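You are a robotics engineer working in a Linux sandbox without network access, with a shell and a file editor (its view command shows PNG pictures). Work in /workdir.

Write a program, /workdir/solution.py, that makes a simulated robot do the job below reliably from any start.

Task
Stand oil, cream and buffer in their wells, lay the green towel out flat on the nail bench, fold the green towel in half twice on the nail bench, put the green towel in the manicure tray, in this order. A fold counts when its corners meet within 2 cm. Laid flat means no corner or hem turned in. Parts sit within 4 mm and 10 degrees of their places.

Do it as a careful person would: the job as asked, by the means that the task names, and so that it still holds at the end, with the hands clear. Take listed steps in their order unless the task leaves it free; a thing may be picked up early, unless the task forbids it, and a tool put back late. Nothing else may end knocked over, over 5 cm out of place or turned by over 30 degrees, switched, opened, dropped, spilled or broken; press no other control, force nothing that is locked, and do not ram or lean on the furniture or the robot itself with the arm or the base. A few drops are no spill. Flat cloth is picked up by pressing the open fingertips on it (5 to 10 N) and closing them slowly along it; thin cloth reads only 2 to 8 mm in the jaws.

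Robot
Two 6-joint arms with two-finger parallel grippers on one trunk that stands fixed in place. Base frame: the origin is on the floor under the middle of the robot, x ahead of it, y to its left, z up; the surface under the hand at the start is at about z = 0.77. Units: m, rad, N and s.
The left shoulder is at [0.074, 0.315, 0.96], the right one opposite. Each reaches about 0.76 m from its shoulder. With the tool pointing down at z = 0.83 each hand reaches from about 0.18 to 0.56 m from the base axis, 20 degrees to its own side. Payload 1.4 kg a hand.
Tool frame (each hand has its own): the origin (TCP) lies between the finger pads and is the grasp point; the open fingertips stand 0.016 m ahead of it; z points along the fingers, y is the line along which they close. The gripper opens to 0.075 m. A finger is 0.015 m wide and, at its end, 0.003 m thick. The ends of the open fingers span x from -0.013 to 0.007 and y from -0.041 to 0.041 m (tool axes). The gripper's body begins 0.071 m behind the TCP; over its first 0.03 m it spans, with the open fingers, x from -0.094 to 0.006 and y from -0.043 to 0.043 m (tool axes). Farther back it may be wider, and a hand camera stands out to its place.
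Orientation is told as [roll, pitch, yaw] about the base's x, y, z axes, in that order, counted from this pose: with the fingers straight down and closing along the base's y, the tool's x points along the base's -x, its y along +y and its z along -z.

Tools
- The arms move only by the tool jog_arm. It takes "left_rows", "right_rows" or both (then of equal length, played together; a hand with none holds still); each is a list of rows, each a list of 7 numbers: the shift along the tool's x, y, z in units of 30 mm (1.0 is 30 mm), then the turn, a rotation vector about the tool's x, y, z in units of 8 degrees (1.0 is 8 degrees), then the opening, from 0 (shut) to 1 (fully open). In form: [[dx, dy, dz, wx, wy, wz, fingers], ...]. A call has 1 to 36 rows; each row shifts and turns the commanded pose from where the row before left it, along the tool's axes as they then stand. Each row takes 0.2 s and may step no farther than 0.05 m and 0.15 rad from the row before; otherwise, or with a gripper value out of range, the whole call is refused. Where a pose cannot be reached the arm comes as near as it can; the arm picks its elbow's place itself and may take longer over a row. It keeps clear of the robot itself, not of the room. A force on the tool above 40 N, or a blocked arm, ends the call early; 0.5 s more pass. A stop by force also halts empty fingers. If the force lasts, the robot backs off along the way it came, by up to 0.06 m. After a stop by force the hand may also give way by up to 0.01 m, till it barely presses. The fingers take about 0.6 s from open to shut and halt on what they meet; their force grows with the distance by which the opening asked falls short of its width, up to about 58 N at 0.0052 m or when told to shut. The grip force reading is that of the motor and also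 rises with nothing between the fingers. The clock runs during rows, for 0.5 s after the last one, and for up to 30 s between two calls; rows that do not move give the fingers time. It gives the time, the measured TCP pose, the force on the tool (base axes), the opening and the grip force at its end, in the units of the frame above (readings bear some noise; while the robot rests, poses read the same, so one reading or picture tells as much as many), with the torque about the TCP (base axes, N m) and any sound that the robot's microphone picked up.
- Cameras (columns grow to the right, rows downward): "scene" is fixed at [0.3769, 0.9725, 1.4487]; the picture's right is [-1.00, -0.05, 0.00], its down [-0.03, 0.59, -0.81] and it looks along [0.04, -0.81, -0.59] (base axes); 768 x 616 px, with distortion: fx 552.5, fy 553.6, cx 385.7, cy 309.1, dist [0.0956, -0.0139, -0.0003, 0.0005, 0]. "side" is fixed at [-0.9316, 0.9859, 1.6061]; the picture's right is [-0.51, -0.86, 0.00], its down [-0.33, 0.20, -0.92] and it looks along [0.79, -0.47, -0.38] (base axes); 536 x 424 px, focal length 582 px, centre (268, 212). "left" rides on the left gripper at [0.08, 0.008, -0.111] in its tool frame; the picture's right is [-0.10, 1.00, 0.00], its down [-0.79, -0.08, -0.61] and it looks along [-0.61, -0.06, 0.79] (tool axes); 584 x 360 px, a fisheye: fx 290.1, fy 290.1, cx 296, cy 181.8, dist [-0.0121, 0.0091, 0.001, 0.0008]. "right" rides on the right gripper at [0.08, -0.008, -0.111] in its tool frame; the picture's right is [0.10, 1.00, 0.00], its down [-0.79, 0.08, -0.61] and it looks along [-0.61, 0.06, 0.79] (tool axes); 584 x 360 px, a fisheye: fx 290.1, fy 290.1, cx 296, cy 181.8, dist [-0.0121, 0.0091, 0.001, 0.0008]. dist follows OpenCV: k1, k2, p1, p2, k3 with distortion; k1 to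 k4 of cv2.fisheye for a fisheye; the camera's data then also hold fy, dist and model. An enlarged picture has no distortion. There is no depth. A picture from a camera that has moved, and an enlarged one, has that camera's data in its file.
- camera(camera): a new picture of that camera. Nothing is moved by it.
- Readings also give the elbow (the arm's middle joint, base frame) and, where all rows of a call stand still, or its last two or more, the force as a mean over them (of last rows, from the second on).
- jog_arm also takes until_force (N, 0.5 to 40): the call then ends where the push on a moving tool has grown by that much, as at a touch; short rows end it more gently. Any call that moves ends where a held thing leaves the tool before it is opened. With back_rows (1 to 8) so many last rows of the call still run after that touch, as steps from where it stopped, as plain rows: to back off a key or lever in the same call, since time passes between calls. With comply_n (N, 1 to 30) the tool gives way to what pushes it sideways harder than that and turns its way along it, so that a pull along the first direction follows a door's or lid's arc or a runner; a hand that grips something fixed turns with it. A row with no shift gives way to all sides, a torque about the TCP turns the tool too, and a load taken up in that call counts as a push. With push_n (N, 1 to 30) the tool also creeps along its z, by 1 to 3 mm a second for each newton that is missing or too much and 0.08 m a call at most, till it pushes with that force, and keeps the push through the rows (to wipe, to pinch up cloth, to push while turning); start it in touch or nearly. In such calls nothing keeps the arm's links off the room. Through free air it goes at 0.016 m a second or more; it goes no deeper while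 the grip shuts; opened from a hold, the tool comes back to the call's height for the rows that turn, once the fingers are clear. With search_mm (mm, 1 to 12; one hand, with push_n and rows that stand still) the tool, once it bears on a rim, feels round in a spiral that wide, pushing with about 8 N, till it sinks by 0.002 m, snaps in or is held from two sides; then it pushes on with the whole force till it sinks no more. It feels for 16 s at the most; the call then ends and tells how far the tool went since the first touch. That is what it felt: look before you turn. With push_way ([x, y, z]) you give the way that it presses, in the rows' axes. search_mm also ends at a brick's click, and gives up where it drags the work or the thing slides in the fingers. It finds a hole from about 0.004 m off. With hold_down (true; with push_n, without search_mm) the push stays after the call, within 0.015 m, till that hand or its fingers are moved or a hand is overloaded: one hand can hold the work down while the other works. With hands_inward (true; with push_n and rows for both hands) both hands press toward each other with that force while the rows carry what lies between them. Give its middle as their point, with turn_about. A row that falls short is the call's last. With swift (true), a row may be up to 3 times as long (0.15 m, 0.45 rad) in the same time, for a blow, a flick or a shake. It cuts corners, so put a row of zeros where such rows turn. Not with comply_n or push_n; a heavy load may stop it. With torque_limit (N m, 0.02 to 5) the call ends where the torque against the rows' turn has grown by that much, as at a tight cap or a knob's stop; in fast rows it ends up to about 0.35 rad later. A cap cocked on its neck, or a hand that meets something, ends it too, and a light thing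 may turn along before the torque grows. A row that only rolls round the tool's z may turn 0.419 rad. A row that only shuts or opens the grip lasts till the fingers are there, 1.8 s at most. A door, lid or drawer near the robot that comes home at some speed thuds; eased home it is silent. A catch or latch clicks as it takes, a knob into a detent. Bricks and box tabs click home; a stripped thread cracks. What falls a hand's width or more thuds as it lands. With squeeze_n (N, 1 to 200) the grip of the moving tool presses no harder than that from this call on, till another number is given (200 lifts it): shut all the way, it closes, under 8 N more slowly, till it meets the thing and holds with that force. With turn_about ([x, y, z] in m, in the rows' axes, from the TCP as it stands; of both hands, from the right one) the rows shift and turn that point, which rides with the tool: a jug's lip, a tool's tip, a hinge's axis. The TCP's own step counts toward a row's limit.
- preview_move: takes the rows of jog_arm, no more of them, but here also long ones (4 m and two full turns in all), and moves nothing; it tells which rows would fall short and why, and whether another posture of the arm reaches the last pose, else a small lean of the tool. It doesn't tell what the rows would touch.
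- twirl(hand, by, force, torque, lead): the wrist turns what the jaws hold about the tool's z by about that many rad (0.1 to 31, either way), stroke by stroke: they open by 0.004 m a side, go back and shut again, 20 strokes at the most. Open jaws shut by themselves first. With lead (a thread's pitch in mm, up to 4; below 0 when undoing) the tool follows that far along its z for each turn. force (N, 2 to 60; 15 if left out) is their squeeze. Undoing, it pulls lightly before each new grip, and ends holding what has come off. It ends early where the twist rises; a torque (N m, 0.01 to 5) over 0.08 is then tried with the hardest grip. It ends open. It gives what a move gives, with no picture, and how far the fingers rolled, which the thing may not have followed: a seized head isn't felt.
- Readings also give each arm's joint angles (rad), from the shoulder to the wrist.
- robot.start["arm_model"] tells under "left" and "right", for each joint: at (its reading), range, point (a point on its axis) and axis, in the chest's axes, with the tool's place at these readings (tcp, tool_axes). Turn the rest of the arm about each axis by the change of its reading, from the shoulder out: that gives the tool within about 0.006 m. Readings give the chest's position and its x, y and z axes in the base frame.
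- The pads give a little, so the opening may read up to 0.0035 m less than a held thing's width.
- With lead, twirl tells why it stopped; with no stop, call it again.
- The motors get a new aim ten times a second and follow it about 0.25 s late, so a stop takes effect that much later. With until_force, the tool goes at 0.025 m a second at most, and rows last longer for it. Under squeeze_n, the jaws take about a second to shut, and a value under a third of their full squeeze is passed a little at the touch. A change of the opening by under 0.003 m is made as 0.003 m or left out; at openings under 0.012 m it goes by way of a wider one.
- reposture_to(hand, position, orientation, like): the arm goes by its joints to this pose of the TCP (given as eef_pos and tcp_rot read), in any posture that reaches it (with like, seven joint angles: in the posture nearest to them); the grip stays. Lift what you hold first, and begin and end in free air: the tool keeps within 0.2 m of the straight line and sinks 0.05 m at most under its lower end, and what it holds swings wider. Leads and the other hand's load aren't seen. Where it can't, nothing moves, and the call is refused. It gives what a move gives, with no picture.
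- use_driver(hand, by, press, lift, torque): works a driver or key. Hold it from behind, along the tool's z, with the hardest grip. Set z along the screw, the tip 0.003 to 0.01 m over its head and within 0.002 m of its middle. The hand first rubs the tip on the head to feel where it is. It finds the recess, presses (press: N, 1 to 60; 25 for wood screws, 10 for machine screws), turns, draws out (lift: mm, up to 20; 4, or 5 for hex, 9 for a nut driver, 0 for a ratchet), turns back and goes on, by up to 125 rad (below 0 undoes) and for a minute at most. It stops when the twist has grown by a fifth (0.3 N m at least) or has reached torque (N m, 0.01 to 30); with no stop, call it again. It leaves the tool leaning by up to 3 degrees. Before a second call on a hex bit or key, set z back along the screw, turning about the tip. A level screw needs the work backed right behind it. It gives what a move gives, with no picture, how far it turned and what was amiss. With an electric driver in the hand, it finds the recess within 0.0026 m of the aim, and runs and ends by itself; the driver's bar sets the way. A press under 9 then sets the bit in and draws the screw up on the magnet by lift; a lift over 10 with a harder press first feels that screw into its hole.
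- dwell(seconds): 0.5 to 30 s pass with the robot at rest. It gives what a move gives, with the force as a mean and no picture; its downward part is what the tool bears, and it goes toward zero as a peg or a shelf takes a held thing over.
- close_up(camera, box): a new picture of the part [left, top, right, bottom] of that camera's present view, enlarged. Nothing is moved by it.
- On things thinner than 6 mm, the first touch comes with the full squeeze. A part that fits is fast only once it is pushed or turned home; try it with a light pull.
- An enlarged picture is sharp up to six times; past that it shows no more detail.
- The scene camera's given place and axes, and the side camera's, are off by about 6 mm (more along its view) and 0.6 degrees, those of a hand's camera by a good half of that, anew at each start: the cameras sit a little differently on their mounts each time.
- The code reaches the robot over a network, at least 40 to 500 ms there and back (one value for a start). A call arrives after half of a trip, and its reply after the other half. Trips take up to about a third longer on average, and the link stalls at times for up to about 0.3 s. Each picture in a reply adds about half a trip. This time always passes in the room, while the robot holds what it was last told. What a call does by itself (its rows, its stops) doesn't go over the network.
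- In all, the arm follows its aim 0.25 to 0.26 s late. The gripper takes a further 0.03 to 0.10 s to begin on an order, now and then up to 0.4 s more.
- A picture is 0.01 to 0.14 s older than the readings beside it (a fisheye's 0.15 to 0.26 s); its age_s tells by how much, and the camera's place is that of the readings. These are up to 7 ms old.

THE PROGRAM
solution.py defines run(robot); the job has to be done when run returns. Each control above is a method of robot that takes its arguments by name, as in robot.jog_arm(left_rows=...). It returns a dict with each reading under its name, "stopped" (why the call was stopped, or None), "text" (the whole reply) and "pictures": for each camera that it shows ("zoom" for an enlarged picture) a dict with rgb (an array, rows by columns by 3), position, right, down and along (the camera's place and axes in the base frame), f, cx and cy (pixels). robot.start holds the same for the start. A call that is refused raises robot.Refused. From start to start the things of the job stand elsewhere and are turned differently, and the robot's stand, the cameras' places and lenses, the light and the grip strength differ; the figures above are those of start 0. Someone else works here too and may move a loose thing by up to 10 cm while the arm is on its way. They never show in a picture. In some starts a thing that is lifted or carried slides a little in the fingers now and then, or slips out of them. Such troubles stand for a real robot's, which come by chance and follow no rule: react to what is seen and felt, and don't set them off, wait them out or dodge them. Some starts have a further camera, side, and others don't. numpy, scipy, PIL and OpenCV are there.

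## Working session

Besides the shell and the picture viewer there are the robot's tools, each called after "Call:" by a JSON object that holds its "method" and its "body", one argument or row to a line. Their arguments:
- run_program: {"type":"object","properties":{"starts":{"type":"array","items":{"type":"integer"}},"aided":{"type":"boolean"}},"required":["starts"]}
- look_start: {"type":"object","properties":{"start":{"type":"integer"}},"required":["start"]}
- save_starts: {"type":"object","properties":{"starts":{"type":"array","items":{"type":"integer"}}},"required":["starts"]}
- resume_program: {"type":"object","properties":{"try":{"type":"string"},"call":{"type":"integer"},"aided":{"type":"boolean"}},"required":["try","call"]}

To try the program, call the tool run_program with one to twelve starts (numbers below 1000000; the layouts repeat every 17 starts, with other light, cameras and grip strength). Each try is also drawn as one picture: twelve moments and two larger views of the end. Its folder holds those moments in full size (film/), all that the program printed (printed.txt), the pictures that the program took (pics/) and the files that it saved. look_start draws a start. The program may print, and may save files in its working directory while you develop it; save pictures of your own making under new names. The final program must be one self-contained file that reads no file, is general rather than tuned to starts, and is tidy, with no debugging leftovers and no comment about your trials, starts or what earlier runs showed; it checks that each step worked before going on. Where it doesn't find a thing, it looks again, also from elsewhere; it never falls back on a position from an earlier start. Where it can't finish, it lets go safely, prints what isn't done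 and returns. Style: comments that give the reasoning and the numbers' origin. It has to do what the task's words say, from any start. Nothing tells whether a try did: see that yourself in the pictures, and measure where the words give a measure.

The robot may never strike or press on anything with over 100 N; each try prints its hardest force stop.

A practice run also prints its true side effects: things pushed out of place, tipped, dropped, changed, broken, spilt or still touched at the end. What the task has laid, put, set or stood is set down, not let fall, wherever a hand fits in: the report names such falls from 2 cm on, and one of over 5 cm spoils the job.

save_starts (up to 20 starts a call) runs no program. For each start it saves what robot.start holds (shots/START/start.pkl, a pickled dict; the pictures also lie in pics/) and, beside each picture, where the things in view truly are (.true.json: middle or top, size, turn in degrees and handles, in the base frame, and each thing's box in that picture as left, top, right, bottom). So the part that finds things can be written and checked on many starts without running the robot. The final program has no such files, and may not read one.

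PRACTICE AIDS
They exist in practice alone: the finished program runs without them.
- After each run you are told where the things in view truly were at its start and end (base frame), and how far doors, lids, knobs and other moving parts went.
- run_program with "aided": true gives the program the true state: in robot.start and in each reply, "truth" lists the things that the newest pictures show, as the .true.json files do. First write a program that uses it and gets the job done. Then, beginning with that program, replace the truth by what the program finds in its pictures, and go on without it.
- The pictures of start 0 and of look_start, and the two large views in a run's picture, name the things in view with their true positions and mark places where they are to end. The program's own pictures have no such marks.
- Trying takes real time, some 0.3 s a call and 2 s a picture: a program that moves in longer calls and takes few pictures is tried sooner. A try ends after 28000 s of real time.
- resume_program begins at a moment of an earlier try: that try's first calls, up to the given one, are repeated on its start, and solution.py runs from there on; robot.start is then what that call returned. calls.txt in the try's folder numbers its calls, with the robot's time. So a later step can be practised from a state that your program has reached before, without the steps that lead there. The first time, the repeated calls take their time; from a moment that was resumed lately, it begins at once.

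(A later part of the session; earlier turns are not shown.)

```bash
cd /workdir && cat src/k_fold.py src/i_pinch.py
```

```text
class Folder:
    """Folds the flat towel twice and puts it in the tray."""

    OPENING = 0.048
    INSET = 0.03    # how far from the short hems the first fold is pinched
    STAGGER = {"left": -0.0027, "right": 0.0018}

    def __init__(self, spreader):
        self.spreader, self.hands, self.rig, self.bench = spreader, spreader.hands, spreader.rig, spreader.bench
        # The once folded towel is laid where the right hand reaches both its ends, clear of the tray.
        self.home = np.array([self.bench.edge + 0.09, min(-0.115, self.bench.tray_side - LONG / 2 - 0.042)])

    @staticmethod
    def axes(cloth):
        """The middle of the towel's rectangle, the way of its longer sides (to the left), and its length and width."""
        a, b, c, _ = corners = cloth.rectangle()
        long, short = sorted([a - b, c - b], key=np.linalg.norm, reverse=True)
        return corners.mean(0), unit(long) * np.sign(long[1]), np.linalg.norm(long), np.linalg.norm(short)

    def hover(self, places, opening, height=0.05):
        """Bring the open fingers over places, each given with the tool's axes."""
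        for arm in places:
            arm.grip = opening / 0.075
        self.hands.travel({arm: self.hands.slanted(arm, at(xy, BENCH_Z + height), R) for arm, (xy, R) in places.items()}, 0.9)

    def lift(self, plans, height, least, press=Hands.PRESS):
        """Pinch up the towel where its top lies so high; the jaws have to read at least so much."""
        hands = self.hands
        hands.holding = {arm: np.zeros(2) for arm in hands.take(plans, press, BENCH_Z + height, 0.0015)}
        if min(arm.gap for arm in plans) < least:
            raise Lost("the towel does not come up in the fingers")

    def first_fold(self, cloth):
        """Long hem onto long hem, with both hands.

        A pinch leaves a ripple that would spoil the corners' meeting, so the towel is pinched on the line of the fold.
        Lifted, its halves hang side by side with their corners free, and they are drawn down onto the bench together.
        """
        hands, rig = self.hands, self.rig
        middle, along, _, _ = self.axes(cloth)
        ahead = way(heading(along) - np.pi / 2)
        places = {}
        for arm in rig.arms:
            xy = middle + arm.side * along * (LONG / 2 - self.INSET)
            places[arm] = xy, hands.steady(arm, [at(xy, BENCH_Z + h) for h in (-0.01, 0.03)], heading(-arm.side * along))
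        self.hover(places, self.OPENING)
        for arm, (xy, R) in places.items():
            centre = Cloth([rig.look(arm)]).centre(xy, ahead, 0.018)
            C = corners(); ends = C[np.argsort(C[:, 1] * arm.side)[2:], :2]  #DEV
            log(' centre', arm.name, mm(centre - xy), 'true', mm(np.dot(ends.mean(0) - centre, ahead)), mm(dist(*ends)))
            places[arm] = centre + self.STAGGER[arm.name] * ahead, R
        self.lift({arm: (xy, R, (0, 0)) for arm, (xy, R) in places.items()}, 0.003, 0.003)
        span, depth = dist(*(xy for xy, _ in places.values())), SHORT / 2 - self.OPENING / 2
        routes = {}
        for arm, (xy, R) in places.items():
            end, R = np.array([self.bench.edge + 0.04, self.home[1] + arm.side * span / 2]), rot_z(-heading(ahead)) @ R
            # The way down is shallow while the hems touch, so that both halves trail and neither can splay forward.
            routes[arm] = [hands.slanted(arm, at(xy, BENCH_Z + depth + 0.045), places[arm][1])] + [
                hands.slanted(arm, at(end + [back, 0], BENCH_Z + h), R, 0.35) for back, h in (
                    (depth + 0.08, depth + 0.05), (depth + 0.075, depth + 0.035), (depth - 0.025, depth - 0.025),
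                    (0.03, 0.035), (0, 0.012))]
        hands.convey({arm: route[:2] for arm, route in routes.items()}, 0.12, rest=3)
        log(' hangs', [mm(a.gap) for a in rig.arms], [mm(a.tip()) for a in rig.arms], [round(np.degrees(a.lean())) for a in rig.arms], tw())
        hands.convey({arm: route[2:] for arm, route in routes.items()}, 0.1)
        log(' down', [mm(a.tip()) for a in rig.arms], tw())
        hands.release(rig.arms, 0.04)

    def see_strip(self):
        return self.hands.survey({arm: self.home + [0, 0.16 * arm.side] for arm in self.rig.arms}, CLOTH_Z + 0.003, 0.0)

    def second_fold(self, cloth, opening=0.07, outside=0.01, press=0.018, inset=0.04, tilt=0.8):
        """Short hem onto short hem: the right hand turns the left half over like a page, and the other stays as it lies."""
        hands, rig, arm = self.hands, self.rig, self.rig.right
        along = self.axes(cloth)[1]
        start, goal = (cloth.extreme(rot_z(-side * np.pi / 4)[:2, :2] @ along * side) for side in (1, -1))
        along = unit(start - goal)
        ahead = way(heading(along) - np.pi / 2)
        yaw, xy = heading(ahead), start - inset * ahead - along * (opening / 2 - outside)
        first = -0.05 * (outside > 0)
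        lean = hands.least_lean(arm, [(at(xy + 0.01 * along, BENCH_Z + h), yaw, first) for h in (-0.01, 0.04)])
        R = hands.tilted(yaw, lean, first)
        rig.park(rig.left)
        self.hover({arm: (xy, R)}, opening)
        near = Cloth([rig.look(arm)], CLOTH_Z + 0.003)
        start = near.extreme(ahead + along, start, 0.05)
        xy = near.border(xy - 0.02 * along, along, 0.012) - along * (opening / 2 - outside)
        self.lift({arm: (xy, R, -along * opening / 2)}, 0.005, 0.006, press)
        spot = hands.pinched[arm]
        over = lambda xy, h, tilt: hands.pose(at(xy, BENCH_Z + h), hands.tilted(yaw, lean, tilt))
        # By as much as the hand fell short of its sweep, the towel has been dragged to the left.
        dragged = opening / 2 - np.dot(xy - spot, along)
        end = goal + along * (dragged + opening - outside - 0.017) + ahead * (np.dot(spot - start, ahead) - 0.004)
        log(' dragged', mm(dragged), tw(), snap(rig, 'lifted', None, around(arm.tip(), -0.04, 0.02)))
        # The arc keeps inside the circle round the fold, so that the lower half is never pulled at.
        route = [over(spot + s * (end - spot), h, share * tilt) for s, h, share in (
            (0.15, 0.055, 0), (0.4, 0.08, 0), (0.6, 0.08, 0), (0.82, 0.06, 0.6), (0.94, 0.035, 1), (1, 0.016, 1))]
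        hands.convey({arm: route[:3]}, 0.1)
        log(' mid', mm(arm.gap), tw(), snap(rig, 'mid', None, around(arm.tip(), -0.08, 0.02)))
        if arm.gap < 0.006:
            hands.convey({arm: route[1::-1] + [over(spot, 0.02, 0)]}, 0.1)
            raise Lost("a layer slipped from the fingers")
        hands.convey({arm: route[3:]}, 0.1)
        rig.settle({arm: route[-1]}, 0.003, 1)
        log(' down', mm(arm.gap), mm(arm.tip() - at(end, BENCH_Z)), tw(), snap(rig, 'down', None, around(arm.tip(), -0.02, 0.02)))
        # Freed, the pinched hem springs open. The lower finger is then drawn out from under it.
        hands.release([arm], opening, {arm: UP}, at(-opening * along, 0.01))

    def see_packet(self):
        return self.hands.survey({self.rig.right: self.home - [0, 0.1]}, CLOTH_Z + 0.008, 0.0)

    def into_tray(self, cloth, tray, opening=0.055):
        """Take the packet by its fold, which holds all layers together, and draw it over the rim into the open part."""
        hands, rig, arm = self.hands, self.rig, self.rig.left
        middle, along, length, _ = self.axes(cloth)
        ahead = way(heading(along) - np.pi / 2)
        # One finger stands on the bench beside the fold and pushes it up against the other, which pins the packet.
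        yaw, xy = heading(ahead), middle + along * (length / 2 + 0.012 - opening / 2)
        lean = hands.least_lean(arm, [(at(xy - along * back, BENCH_Z + h), yaw, -0.28)
                                      for back in (0, 0.04) for h in (-0.01, 0.04)])
        R = hands.tilted(yaw, lean, -0.28)
        rig.park(rig.right)
        self.hover({arm: (xy, R)}, opening, 0.06)
        near = Cloth([rig.look(arm)], BENCH_Z + 0.014)
        seen = near.border(xy - 0.03 * along, along, 0.02) + along * (0.012 - opening / 2)
        log(' fold', mm(seen - xy), 'lean', round(np.degrees(lean)))
        self.lift({arm: (seen, R, -along * opening / 2)}, 0.008, 0.006)
        lengthwise = way(wrap(tray.yaw - np.pi / 4, np.pi) + np.pi / 4)
        goal, put = tray.to_base(tray.OPEN_MIDDLE)[:2], heading(lengthwise) - np.pi / 2
        route = [hands.pose(at(hands.pinched[arm] + 0.05 * along, BENCH_Z + 0.05), R)] + [
            hands.pose(at(goal + s * lengthwise, BENCH_Z + h), hands.tilted(put, lean, -0.28))
            for s, h in ((-0.25, 0.06), (-0.17, 0.065), (0.0, 0.06), (0.06, 0.045), (0.075, 0.022))]
        hands.convey({arm: route[:4]}, 0.12)
        log(' enters', mm(arm.gap), tw(), snap(rig, 'enter', None, around(arm.tip() - [0, 0.07, 0], -0.06, 0.0)))
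        hands.convey({arm: route[4:]}, 0.1)
        log(' down', mm(arm.tip()), tw(), snap(rig, 'down', arm))
        hands.release([arm], 0.035, {arm: at(lengthwise, 0)})
        return hands.survey({arm: goal}, tray.FLOOR + 0.009)


# ------------------------------------------------------------------------------------- handling the towel

class Hands:
    """The moves that the work on the towel is made of. Places are those of the fingertips."""

    EMPTY = 0.0012      # shut on nothing the jaws read 0; each layer of towel adds 1.8 mm
    MOST_LEAN = 0.75    # rad: with the tips on the bench, more lean would bring the camera within 2 cm of it
    PRESS = 0.014       # the arm gives about 2 mm to a newton, so this much lag is the 5 to 10 N a pinch needs
    OPENING = 0.048     # the towel is too stiff to buckle between fingers much closer than this

    def __init__(self, rig, bench, solids):
        self.rig, self.bench, self.solids = rig, bench, solids
        self.holding = {}   # for each arm that holds the towel: where it was pinched, from the corner
        self.pinched = {}   # for each arm: where its fingertips last shut

    @staticmethod
    def pose(tip, R):
        return np.asarray(tip) - R @ TIP, R

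    def travel(self, goals, height=0.94):
        if self.rig.travel(goals, height=height, rest=2):
            raise Lost("an arm was stopped on its way")

    def survey(self, places, z=CLOTH_Z, yaw=None):
        """Look at a place on the bench with each of these arms, from 0.3 m above it."""
        goals = {}
        for arm, xy in places.items():
            arm.grip, goals[arm] = 1.0, arm.view_of(xy, arm.outward(xy) if yaw is None else yaw)
        self.travel(goals)
        return Cloth([self.rig.look(arm) for arm in goals], z)

    def overview(self):
        """The towel as the scene camera sees it, with the arms out of the way."""
        self.rig.park()
        return Cloth([self.rig.look(None, [self.bench.place(u, v) for u in (-0.05, 0.42) for v in (-0.55, 0.3)])])

    def grasp(self, arm, cloth, point, opening, chord, margin=0.007):
        """A pinch as near to a point as both fingertips still stand on the towel, closing along a chord if it can."""
        around = point + Plan((-0.06, -0.06), (0.06, 0.06), 0.001).xy.reshape(-1, 2)
        options = []
        for turn in np.radians(np.arange(-60, 61, 15)):
            yaw = wrap(heading(chord) + np.pi / 2 + turn - arm.outward(point), np.pi) + arm.outward(point)
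            tips = [around + k * way(yaw + np.pi / 2) * (opening / 2 + 0.002) for k in (-1, 0, 1)]
            inside = np.min([np.minimum(cloth.plan.value(cloth.inside, xy), xy[:, 0] - self.bench.edge - 0.004)
                             for xy in tips], 0)
            far = np.linalg.norm(around - point, axis=1) + (inside < margin)
            xy = around[np.argmin(far)]
            for lean in np.arange(0, self.MOST_LEAN, 0.025) if far.min() < 1 else ():
                poses = [self.pose(at(xy + shift * unit(chord), BENCH_Z + h), aim(yaw, lean))
                         for shift in (0, opening / 2 + 0.01) for h in (-0.01, 0.1)]
                if min(arm.room(*pose) for pose in poses) > 0.02:
                    if clearance(hand_points(poses[0][0] + 0.01 * UP, poses[0][1], opening), self.solids) > 0.004:
                        options.append((far.min() + 0.02 * lean + 0.03 * abs(turn), xy, aim(yaw, lean)))
                    break
        if not options:
            raise Lost("the %s hand finds no pinch there" % arm.name)
        return min(options, key=lambda option: option[0])[1:]

    def pinch(self, cloth, wanted):
        """Pinch up the towel at corners.

        wanted gives for each arm the corner, the way it points, and the way the towel will be stretched from it.
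        """
        rig = self.rig
        for attempt in range(3):
            opening = self.OPENING + 0.01 * attempt
            todo = {arm: want for arm, want in wanted.items() if arm not in self.holding}
            above = {}
            for arm, (corner, _, chord) in todo.items():
                xy, R = self.grasp(arm, cloth, corner, opening, chord)
                arm.grip, above[arm] = opening / 0.075, self.pose(at(xy, BENCH_Z + 0.07), R)
            self.travel(above, 0 if attempt else 0.92)
            plans, offsets = {}, {}
            for arm, (corner, pointing, chord) in todo.items():
                near = Cloth([rig.look(arm)])
                corner = near.extreme(pointing, corner, 0.06)
                xy, R = self.grasp(arm, near, corner, opening, chord)
                # The finger on the towel's side stays put and the other one sweeps the corner toward it.
                sweep = unit(R[:2, 1]) * np.dot(R[:2, 1], unit(chord)) * opening / 2
                plans[arm], offsets[arm] = (xy, R, sweep), xy + sweep - corner
                log(' corner', arm.name, mm(corner), 'true off', mm(off_corner(corner)), 'pinch off', mm(xy - corner), 'taken', mm(offsets[arm]))
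            self.holding.update({arm: offsets[arm] for arm in self.take(plans)})
            if all(arm in self.holding for arm in wanted):
                return
        raise Lost("the towel does not come up in the fingers")

    def take(self, plans, press=PRESS, z=CLOTH_Z, within=0.003):
        """Press the open fingertips on the towel, shut them slowly and lift a little. Returns the arms that hold it.

        plans gives for each arm the place, the tool's axes, and how far the hand moves while it shuts.
        """
        rig = self.rig
        poses = lambda height: {arm: self.pose(at(xy, z + height), R) for arm, (xy, R, _) in plans.items()}
        rig.move(poses(0.015), speed=0.12)
        rig.settle(poses(0.015), within, 2)
        self.press(poses(0), press)
        for a in plans: log(' press', a.name, mm(a.tip() - at(plans[a][0], BENCH_Z)), a.force, 'lean %.0f yaw %.0f open %.0f' % (np.degrees(a.lean()), np.degrees(a.yaw()), a.gap * 1000))
        # Rows that only shut the fingers wait for them by themselves; after rows that also move, they need time.
        waits = 3 if any(np.any(sweep) for _, _, sweep in plans.values()) else 1
        commands, grips, shares = {}, {}, np.r_[np.linspace(0.1, 0.8, 8), np.ones(waits)]
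        for arm, (_, _, sweep) in plans.items():
            p, R = arm.pose()
            step = arm.solve(p + at(sweep, -0.001), R) - arm.q
            commands[arm] = [arm.command + step * t for t in shares]
            grips[arm] = arm.grip * (1 - shares)
        stopped = rig.play(commands, grips)
        for _ in range(3):
            stopped = stopped and rig.fingers({arm: 0.0 for arm in plans})
        self.pinched = {arm: arm.tip()[:2] for arm in plans}
        for a in plans: log(' shut', a.name, mm(a.tip() - at(plans[a][0], BENCH_Z)), mm(a.gap), snap(rig, 'shut', a))
        rig.move({arm: self.pose(arm.tip() + [0, 0, 0.025], R) for arm, (_, R, _) in plans.items()}, speed=0.1)
        log(' took', [(a.name, mm(a.gap)) for a in plans], tw())
        return [arm for arm in plans if arm.gap > self.EMPTY]

    def press(self, poses, lag):
        """Go down until each tool trails its command by this much, wherever the surface turns out to be."""
        paths = {arm: [arm.solve(p + [0, 0, z], R) for z in np.linspace(0.011, -lag, 6)] for arm, (p, R) in poses.items()}
        self.rig.follow(paths, free=False)
        depth = {arm: lag for arm in poses}
        for _ in range(3):
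            more = {}
            for arm, (p, R) in poses.items():
                missing = lag - (arm.pose()[0][2] - (p[2] - depth[arm]))
                if missing > 0.003:
                    step = arm.solve(p - [0, 0, depth[arm] + missing], R) - arm.solve(p - [0, 0, depth[arm]], R)
                    more[arm], depth[arm] = [arm.command + step] * 2, depth[arm] + missing
            if not more or self.rig.play(more):
                return

    def carry(self, routes, speed=0.2, rest=1):
        """Move the fingertips through places, each given with the yaw wanted there (None: the arm's own line)."""
        goals = {}
        for arm, route in routes.items():
            goals[arm], p0, yaw0, lean0 = [], arm.tip(), arm.yaw(), arm.lean()
            for leg, (p1, yaw1) in enumerate(route):
                yaw1 = yaw0 + wrap((arm.outward(p1) if yaw1 is None else yaw1) - yaw0)
                for t in np.linspace(0, 1, 7)[1:]:
                    tip = p0 + t * (np.asarray(p1) - p0)
                    R = arm.tool_at(tip, yaw0 + t * (yaw1 - yaw0), lean0 * (1 - t) * (leg == 0))
                    goals[arm].append(self.pose(tip, R))
                p0, yaw0 = np.asarray(p1), yaw1
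        self.convey(goals, speed, rest)

    def convey(self, goals, speed, rest=1):
        """Move through poses with the towel in the fingers."""
        stopped = self.rig.move(goals, speed=speed, rest=rest)
        if any(arm.gap < self.EMPTY for arm in self.holding):
            raise Lost("the towel slipped from the fingers")
        if stopped:
            raise Lost("a move with the towel was stopped")

    def steady(self, arm, tips, yaw):
        """The most upright axes with which the fingertips reach all these places, so that what they hold is not tilted."""
        return aim(yaw, self.least_lean(arm, [(tip, yaw, 0.0) for tip in tips]))

    @staticmethod
    def tilted(yaw, lean, tilt):
        """Tool axes that are leant, and then tilted toward the side of the left finger."""
        return rot_z(yaw) @ rot_x(tilt) @ aim(0, lean)

    def least_lean(self, arm, stops):
        """The least lean that does for all these places of the fingertips, each with its yaw and tilt."""
        for lean in np.arange(0, self.MOST_LEAN, 0.025):
            if min(arm.room(*self.pose(tip, self.tilted(yaw, lean, tilt))) for tip, yaw, tilt in stops) > 0.02:
                return lean
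        raise Lost("a place is out of the %s arm's reach" % arm.name)

    def slanted(self, arm, tip, R, least=0.0):
        """The tool's pose with the fingertips at a place, tilted outward from these axes as little as the arm needs."""
        for tilt in np.arange(least, 1.2, 0.02):
            pose = self.pose(tip, rot_y(-tilt) @ R)
            if arm.room(*pose) > 0.02:
                return pose
        raise Lost("a place is out of the %s arm's reach" % arm.name)

    def span(self, length):
        """The distance between the hands at which a hem of this length, held at its corners, is just taut."""
        return length - sum(np.linalg.norm(offset) for offset in self.holding.values())

    def stretched(self, span, stations, speed=0.15, rest=1, middle=0.0):
        """Carry the towel through places (u, h) with the hands side by side, so far apart."""
        # Beyond 0.18 m from the bench's middle a hand would meet the extractor or the tray.
        self.carry({arm: [(self.bench.place(u, middle + arm.side * min(span / 2, 0.18), h), 0.0) for u, h in stations]
                    for arm in self.rig.arms}, speed, rest)

    def release(self, arms, opening=0.026, toward=None, away=(0, 0, 0)):
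        """Open the fingers, draw them away and lift them clear.

        A hand for which toward has a direction moves that way as it opens, so that its other finger stays put.
        """
        rig, commands, grips = self.rig, {}, {}
        for arm in arms:
            p, R = arm.pose()
            side = np.sign(np.dot(R[:, 1], toward[arm])) if toward else 0
            step = arm.solve(p + side * R[:, 1] * opening / 2, R) - arm.q
            commands[arm] = arm.lead([arm.q + step * t for t in np.linspace(0, 1, 6)[1:]])
            grips[arm] = np.linspace(0, opening / 0.075, 6)[1:]
            self.holding.pop(arm, None)
        if rig.play(commands, grips):
            rig.fingers({arm: opening / 0.075 for arm in arms})
        if any(away): log(' open', tw(), snap(rig, 'open', arms[0]))
        poses = {arm: (arm.pose()[0] + away, arm.pose()[1]) for arm in arms}
        rig.move({arm: [(p, R), rig.raised(arm, p, R, p[2] + 0.07)] for arm, (p, R) in poses.items()}, speed=0.15)

    def put_down(self):
        """Lower whatever is still held onto the middle of the bench and let go."""
        self.holding = {arm: np.zeros(2) for arm in self.rig.arms if self.EMPTY < arm.gap < 0.03 and arm.grip < 0.1}
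        arms = list(self.holding)
        if len(arms) == 1:
            self.rig.park(self.rig.other(arms[0]))
        try:
            if arms:
                self.carry({arm: [(self.bench.place(0.14, 0.12 * arm.side, 0.03), None)] for arm in arms})
        except Lost:
            pass    # it is being let go anyway
        if arms:
            self.release(arms)
```

```bash
cd /workdir && for r in 024 026 027; do echo == $r; grep -E 'shut|took|dragged|mid|down|open \[|corners' runs/${r}_start12/log.txt | cut -c1-220 | tail -14; ls runs/${r}_start12 | grep pkl | tr '\n' ' '; done; cat src/x_f1.py | head -80
```

```text
== 024
 299.6    5 #130 bench edge -4.4 middle -37.0 mirror -3.9 gauge -0.1
 322.4  109 #142  shut left [ 1.4  1.5 -1. ] 5.0 
 322.4  109 #142  shut right [-0.  -1.2 -3.6] 5.3 
 323.9  124 #143  took [('left', np.float64(4.8)), ('right', np.float64(5.0))] [[384, 241, 3], [382, -170, 3], [614, -168, 3], [617, 246, 3]] open 0.90 top 0.807
 330.8  174 #145  down [array([391.9,  61.8, 781.3]), array([ 393.2, -281.7,  784.5])] [[510, 96, 3], [510, -317, 3], [517, -314, 7], [517, 97, 7]] open 0.50 top 0.803
 360.4  275 #160  shut right [  4.9 -10.7   2.6] 7.0 
 362.0  284 #161  took [('right', np.float64(6.2))] [[499, 104, 26], [509, -303, 3], [517, -300, 7], [505, 101, 25]] open 0.48 top 0.820
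 370.8  355 #166  down 4.8 [ 2.7  0.7 17.9] [[477, -241, 53], [511, -308, 3], [519, -305, 7], [514, -229, 46]] open 0.27 top 0.826 
 373.0  376 #168  open [[496, -223, 69], [511, -310, 3], [518, -307, 7], [516, -275, 31]] open 0.28 top 0.839 
s001_survey.pkl s002_survey.pkl s003_first_fold.pkl s004_first_fold.pkl s005_survey.pkl s006_survey.pkl s007_second_fold.pkl s008_shut.pkl s009_second_fold.pkl s010_down.pkl s011_open.pkl s012_survey.pkl == 026
 360.1  263 #159  took [('right', np.float64(6.7))] [[507, 97, 31], [508, -306, 3], [515, -303, 7], [515, 102, 36]] open 0.47 top 0.819
 360.1  263 #159  dragged 12.5 [[507, 97, 31], [508, -306, 3], [515, -303, 7], [515, 102, 36]] open 0.47 top 0.819
 367.1  316 #161  down 4.2 [-1.  -0.  14.9] [[508, -276, 30], [511, -311, 3], [518, -307, 6], [520, -270, 44]] open 0.27 top 0.830
 368.9  324 #162  open [[515, -276, 27], [509, -311, 3], [515, -308, 6], [516, -304, 38]] open 0.27 top 0.814 
 377.9  354 #167 corners ([[7, 2, 3], [8, 34, 23], [10, 1, 19]], 'base', array([ 509.4, -310.8,  773. ]), 'max 42')
 396.2  424 #177 corners ([[7, 2, 4], [10, 34, 21], [11, 0, 17]], 'base', array([ 506.4, -308.8,  773. ]), 'max 41')
 407.7  466 #184 corners ([[7, 2, 4], [10, 33, 22], [10, 0, 16]], 'base', array([ 504.4, -306.8,  773. ]), 'max 41')
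 418.8  515 #191 corners ([[6, 2, 4], [10, 31, 23], [10, -1, 16]], 'base', array([ 502.4, -305.8,  773. ]), 'max 40')
 433.4  596 #200 corners ([[7, 2, 4], [12, 32, 23], [10, -1, 16]], 'base', array([ 501.4, -304.8,  773. ]), 'max 41')
 439.6  614 #204 corners ([[7, 2, 4], [12, 32, 23], [10, -1, 16]], 'base', array([ 501.4, -304.8,  773. ]), 'max 41')
 466.1  727 #215  shut left [  8.2 -32.    9.9] 7.8 
 467.8  740 #216  took [('left', np.float64(7.6))] [[507, -290, 25], [490, -320, 3], [497, -319, 7], [500, -322, 20]] open 0.24 top 0.835
 473.8  796 #220  down [486.  209.9 794.9] [[538, 55, 25], [522, 23, 3], [530, 24, 7], [533, 22, 21]] open 0.25 top 0.824 
 479.9  829 #224 corners ([[8, 1, 4], [16, 31, 22], [11, -1, 18]], 'base', array([522. ,  26.2, 773. ]), 'max 41')
s001_survey.pkl s002_survey.pkl s003_first_fold.pkl s004_first_fold.pkl s005_survey.pkl s006_survey.pkl s007_second_fold.pkl s008_corner.pkl s009_corner.pkl s010_corner.pkl s011_corner.pkl s012_corner.pkl s013_corner.pkl s014_corner.pkl s015_corner.pkl s016_survey.pkl s017_into_tray.pkl s018_shut.pkl s019_enter.pkl s020_down.pkl s021_survey.pkl == 027
 321.3   72 #141  shut right [-0.6  0.7 -3.5] 5.0 
 322.8   81 #142  took [('left', np.float64(4.8)), ('right', np.float64(5.0))] [[379, 241, 3], [386, -171, 3], [615, -166, 3], [613, 247, 3]] open 0.89 top 0.807
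 329.7  108 #144  down [array([395.1,  59.6, 782. ]), array([ 395.2, -282.9,  783.6])] [[512, 93, 3], [511, -319, 3], [518, -315, 6], [520, 96, 6]] open 0.50 top 0.802
 360.0  170 #159  shut right [  8.6 -12.4   3.3] 8.1 
 361.7  179 #160  took [('right', np.float64(7.8))] [[523, 65, 36], [511, -296, 3], [519, -292, 6], [531, 72, 40]] open 0.46 top 0.834
 361.7  186 #161  dragged 22.7 [[523, 65, 36], [511, -296, 3], [519, -292, 6], [531, 72, 40]] open 0.46 top 0.834 
 365.1  211 #163  mid 7.8 [[510, -129, 75], [511, -296, 3], [519, -292, 6], [519, -122, 80]] open 0.30 top 0.876 
 370.4  246 #166  down 6.7 [-0.2  0.6 16.8] [[511, -235, 21], [511, -299, 3], [518, -294, 6], [520, -243, 35]] open 0.27 top 0.835 
 372.4  264 #168  open [[512, -253, 52], [509, -302, 3], [517, -298, 6], [512, -273, 62]] open 0.27 top 0.832 
 381.8  294 #173 corners ([[8, 4, 2], [7, 3, 23], [6, 28, 25]], 'base', array([ 509.4, -302.8,  773. ]), 'max 38')
 392.6  328 #177  shut right [-1.6 15.1  9. ] 2.2 
 394.0  335 #178  took [('right', np.float64(2.0))] [[527, -236, 43], [515, -295, 3], [523, -290, 6], [521, -293, 26]] open 0.26 top 0.813
 396.7  348 #180  down 2.0 [ 0.4  0.2 25.6] [[530, -250, 42], [514, -296, 3], [522, -291, 6], [521, -294, 26]] open 0.26 top 0.812
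 405.6  372 #184 corners ([[8, 5, 3], [7, 3, 23], [19, 34, 27]], 'base', array([ 514.4, -295.8,  773. ]), 'max 47')
s001_survey.pkl s002_survey.pkl s003_first_fold.pkl s004_first_fold.pkl s005_survey.pkl s006_survey.pkl s007_second_fold.pkl s008_shut.pkl s009_lifted.pkl s010_mid.pkl s011_down.pkl s012_open.pkl s013_corner.pkl s014_corner.pkl s015_corner.pkl 
def pairs():
    C=corners(); return 'pairs '+' '.join('%d%d:%s'%(a,b,np.round(1000*(C[a]-C[b])).astype(int).tolist()) for a,b in ((0,3),(1,2),(0,1),(3,2)) if dist(C[a],C[b])<0.15)+' max %.0f'%(1000*spread_of())
def spread_of():
    C=corners(); return max(dist(a,b) for a in C for b in C)
def resume_towel(robot,path):
    rig,d=resumed(robot,path); tray,bench=dev_setup(rig)
    hands=Hands(rig,bench,tray.solids()+[bench.extractor]); return rig,tray,bench,hands,Spreader(hands)
def around(p,h0=-0.25,h1=0.03): return [p+[a,b,h] for a in (-0.13,0.13) for b in (-0.15,0.15) for h in (h0,h1)]
def packet(fo,cloth):
    middle,along,L,W=fo.axes(cloth)
    log('packet',mm(middle),mm([L,W]),'turn %.0f'%np.degrees(heading(along)-np.pi/2),tw()); log(pairs())
    return middle,along,L,W
def exp_C(fo,arm,cloth,op,press,z0,tray):
    hands,rig=fo.hands,fo.rig; middle,along,L,W=packet(fo,cloth)
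    xy=middle; R=hands.steady(arm,[at(xy,BENCH_Z+h) for h in (-0.03,0.09)],heading(-arm.side*along))
    fo.hover({arm:(xy,R)},op,0.06)
    hands.take({arm:(xy,R,(0,0))},press,z=z0+0.012); hands.holding[arm]=np.zeros(2)
    if arm.gap>0.0115:
        hands.convey({arm:[hands.pose(at(xy,z0+0.075),R)]},0.1,rest=3)
    log(' hangs',mm(arm.gap),mm(arm.tip()),tw(),snap(rig,'hang',None,around(arm.tip(),-0.1)))
    hands.convey({arm:[hands.pose(at(xy,z0+0.012),R)]},0.1)
    hands.release([arm],op); return hands.survey({arm:xy},z0+0.009)
def unfold(fo,cloth):
    hands,rig,arm=fo.hands,fo.rig,fo.rig.right; middle,along,L,W=packet(fo,cloth); op=0.048; yaw=heading(along)-np.pi/2
    xy=middle-along*(L/2-0.012-op/2); spot=xy+along*op/2; end=spot+along*(0.41-2*0.06)
    stops=[(at(spot+s*(end-spot),BENCH_Z+h),yaw,0) for s,h in ((0.15,0.06),(0.5,0.1),(0.8,0.075),(0.94,0.04),(1,0.014))]
    R=hands.tilted(yaw,hands.least_lean(arm,stops+[(at(end+0.04*along,BENCH_Z+0.02),yaw,0)]),0)
    fo.hover({arm:(xy,R)},op); fo.lift({arm:(xy,R,along*op/2)},0.012,0.002)
    hands.convey({arm:[hands.pose(t,R) for t,_,_ in stops]},0.1)
    log(' down',mm(arm.gap),tw()); hands.release([arm],0.055,{arm:at(along,0)})


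def corner_views(fo,which=(1,)):
    hands,rig,arm=fo.hands,fo.rig,fo.rig.right; C=corners(); c=C[np.argmin(C[:,2]),:2]+[-0.03,0.02]
    for k in which:
        yaw,lean,back=((0,0.0,0.0),(np.pi/2,0.25,0.16))[k]
        for more in np.arange(0,0.8,0.05):
            R=aim(yaw,lean+more); p=at(c-way(yaw)*back,BENCH_Z+0.22)-R@[0.08,0,-0.111]
            if arm.room(p,R)>0.02: break
        arm.grip=1.0; hands.travel({arm:(p,R)},0)
        TAG.append('corner'); rig.look(arm,[at(c+[a,b],BENCH_Z+0.01) for a in (-0.11,0.07) for b in (-0.06,0.11)])
    log('corners',rel())
def layers():
    C=corners(); return C[LAY[0]]
LAY=[np.array([1,2,3,0])]
def rel():
    L=layers(); return np.round(1000*(L-L[0])).astype(int)[1:].tolist(),'base',mm(L[0]),'max %.0f'%(1000*spread_of())
def dress(fo,lag):
    hands,rig,arm=fo.hands,fo.rig,fo.rig.right; op=0.045
    L=layers(); shift=L[0,:2]+[0.006,0.005]-L[3,:2]; log('want',mm(shift),'lag',lag)
    xy=L[3,:2]+[-0.028,0.012+op/2]
    R=hands.steady(arm,[at(xy,BENCH_Z+h) for h in (-0.01,0.05)],0.0)
    fo.hover({arm:(xy,R)},op,0.06)
    got=hands.take({arm:(xy,R,(0,op/2))},lag,z=BENCH_Z+0.014)
    if got:
        hands.holding[arm]=np.zeros(2); end=xy+[0,op/2]+shift
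        hands.convey({arm:[hands.pose(at(end,BENCH_Z+h),R) for h in (0.04,0.022)]},0.08); rig.settle({arm:hands.pose(at(end,BENCH_Z+0.022),R)},0.002,1)
        log(' down',mm(arm.gap),mm(arm.tip()-at(end,BENCH_Z)),tw())
    hands.release([arm],0.055,{arm:(0,-1,0)}); corner_views(fo)
@guarded
def run(robot):
    global SNAP
    rig,tray,bench,hands,sp=resume_towel(robot,'/workdir/runs/018_start12/ck_laid3.pkl')
    fo=Folder(sp); arm=rig.right
    fo.first_fold(sp.inspect()); cloth=fo.see_strip(); packet(fo,cloth)
    SNAP=True
    for args,squeeze in (((0.07,0.01,0.018),200),((0.07,0.01,0.018),12),((0.06,-0.014,0.03),200)):
        if squeeze!=200 or args[1]<0: rig.fingers({arm:1.0},squeeze_n=squeeze)
        try: fo.second_fold(cloth,*args); break
        except Lost as e:
            log('LOST',e)
            hands.convey({arm:[hands.pose(at(hands.pinched[arm],BENCH_Z+0.008),arm.pose()[1])]},0.1) if arm.gap>hands.EMPTY else None
            hands.release([arm],0.07,{arm:(0,1,0)}); cloth=fo.see_strip(); packet(fo,cloth)
    corner_views(fo,(0,1)); SNAP=False
    if spread_of()<0.08: dress(fo,0.005)
```

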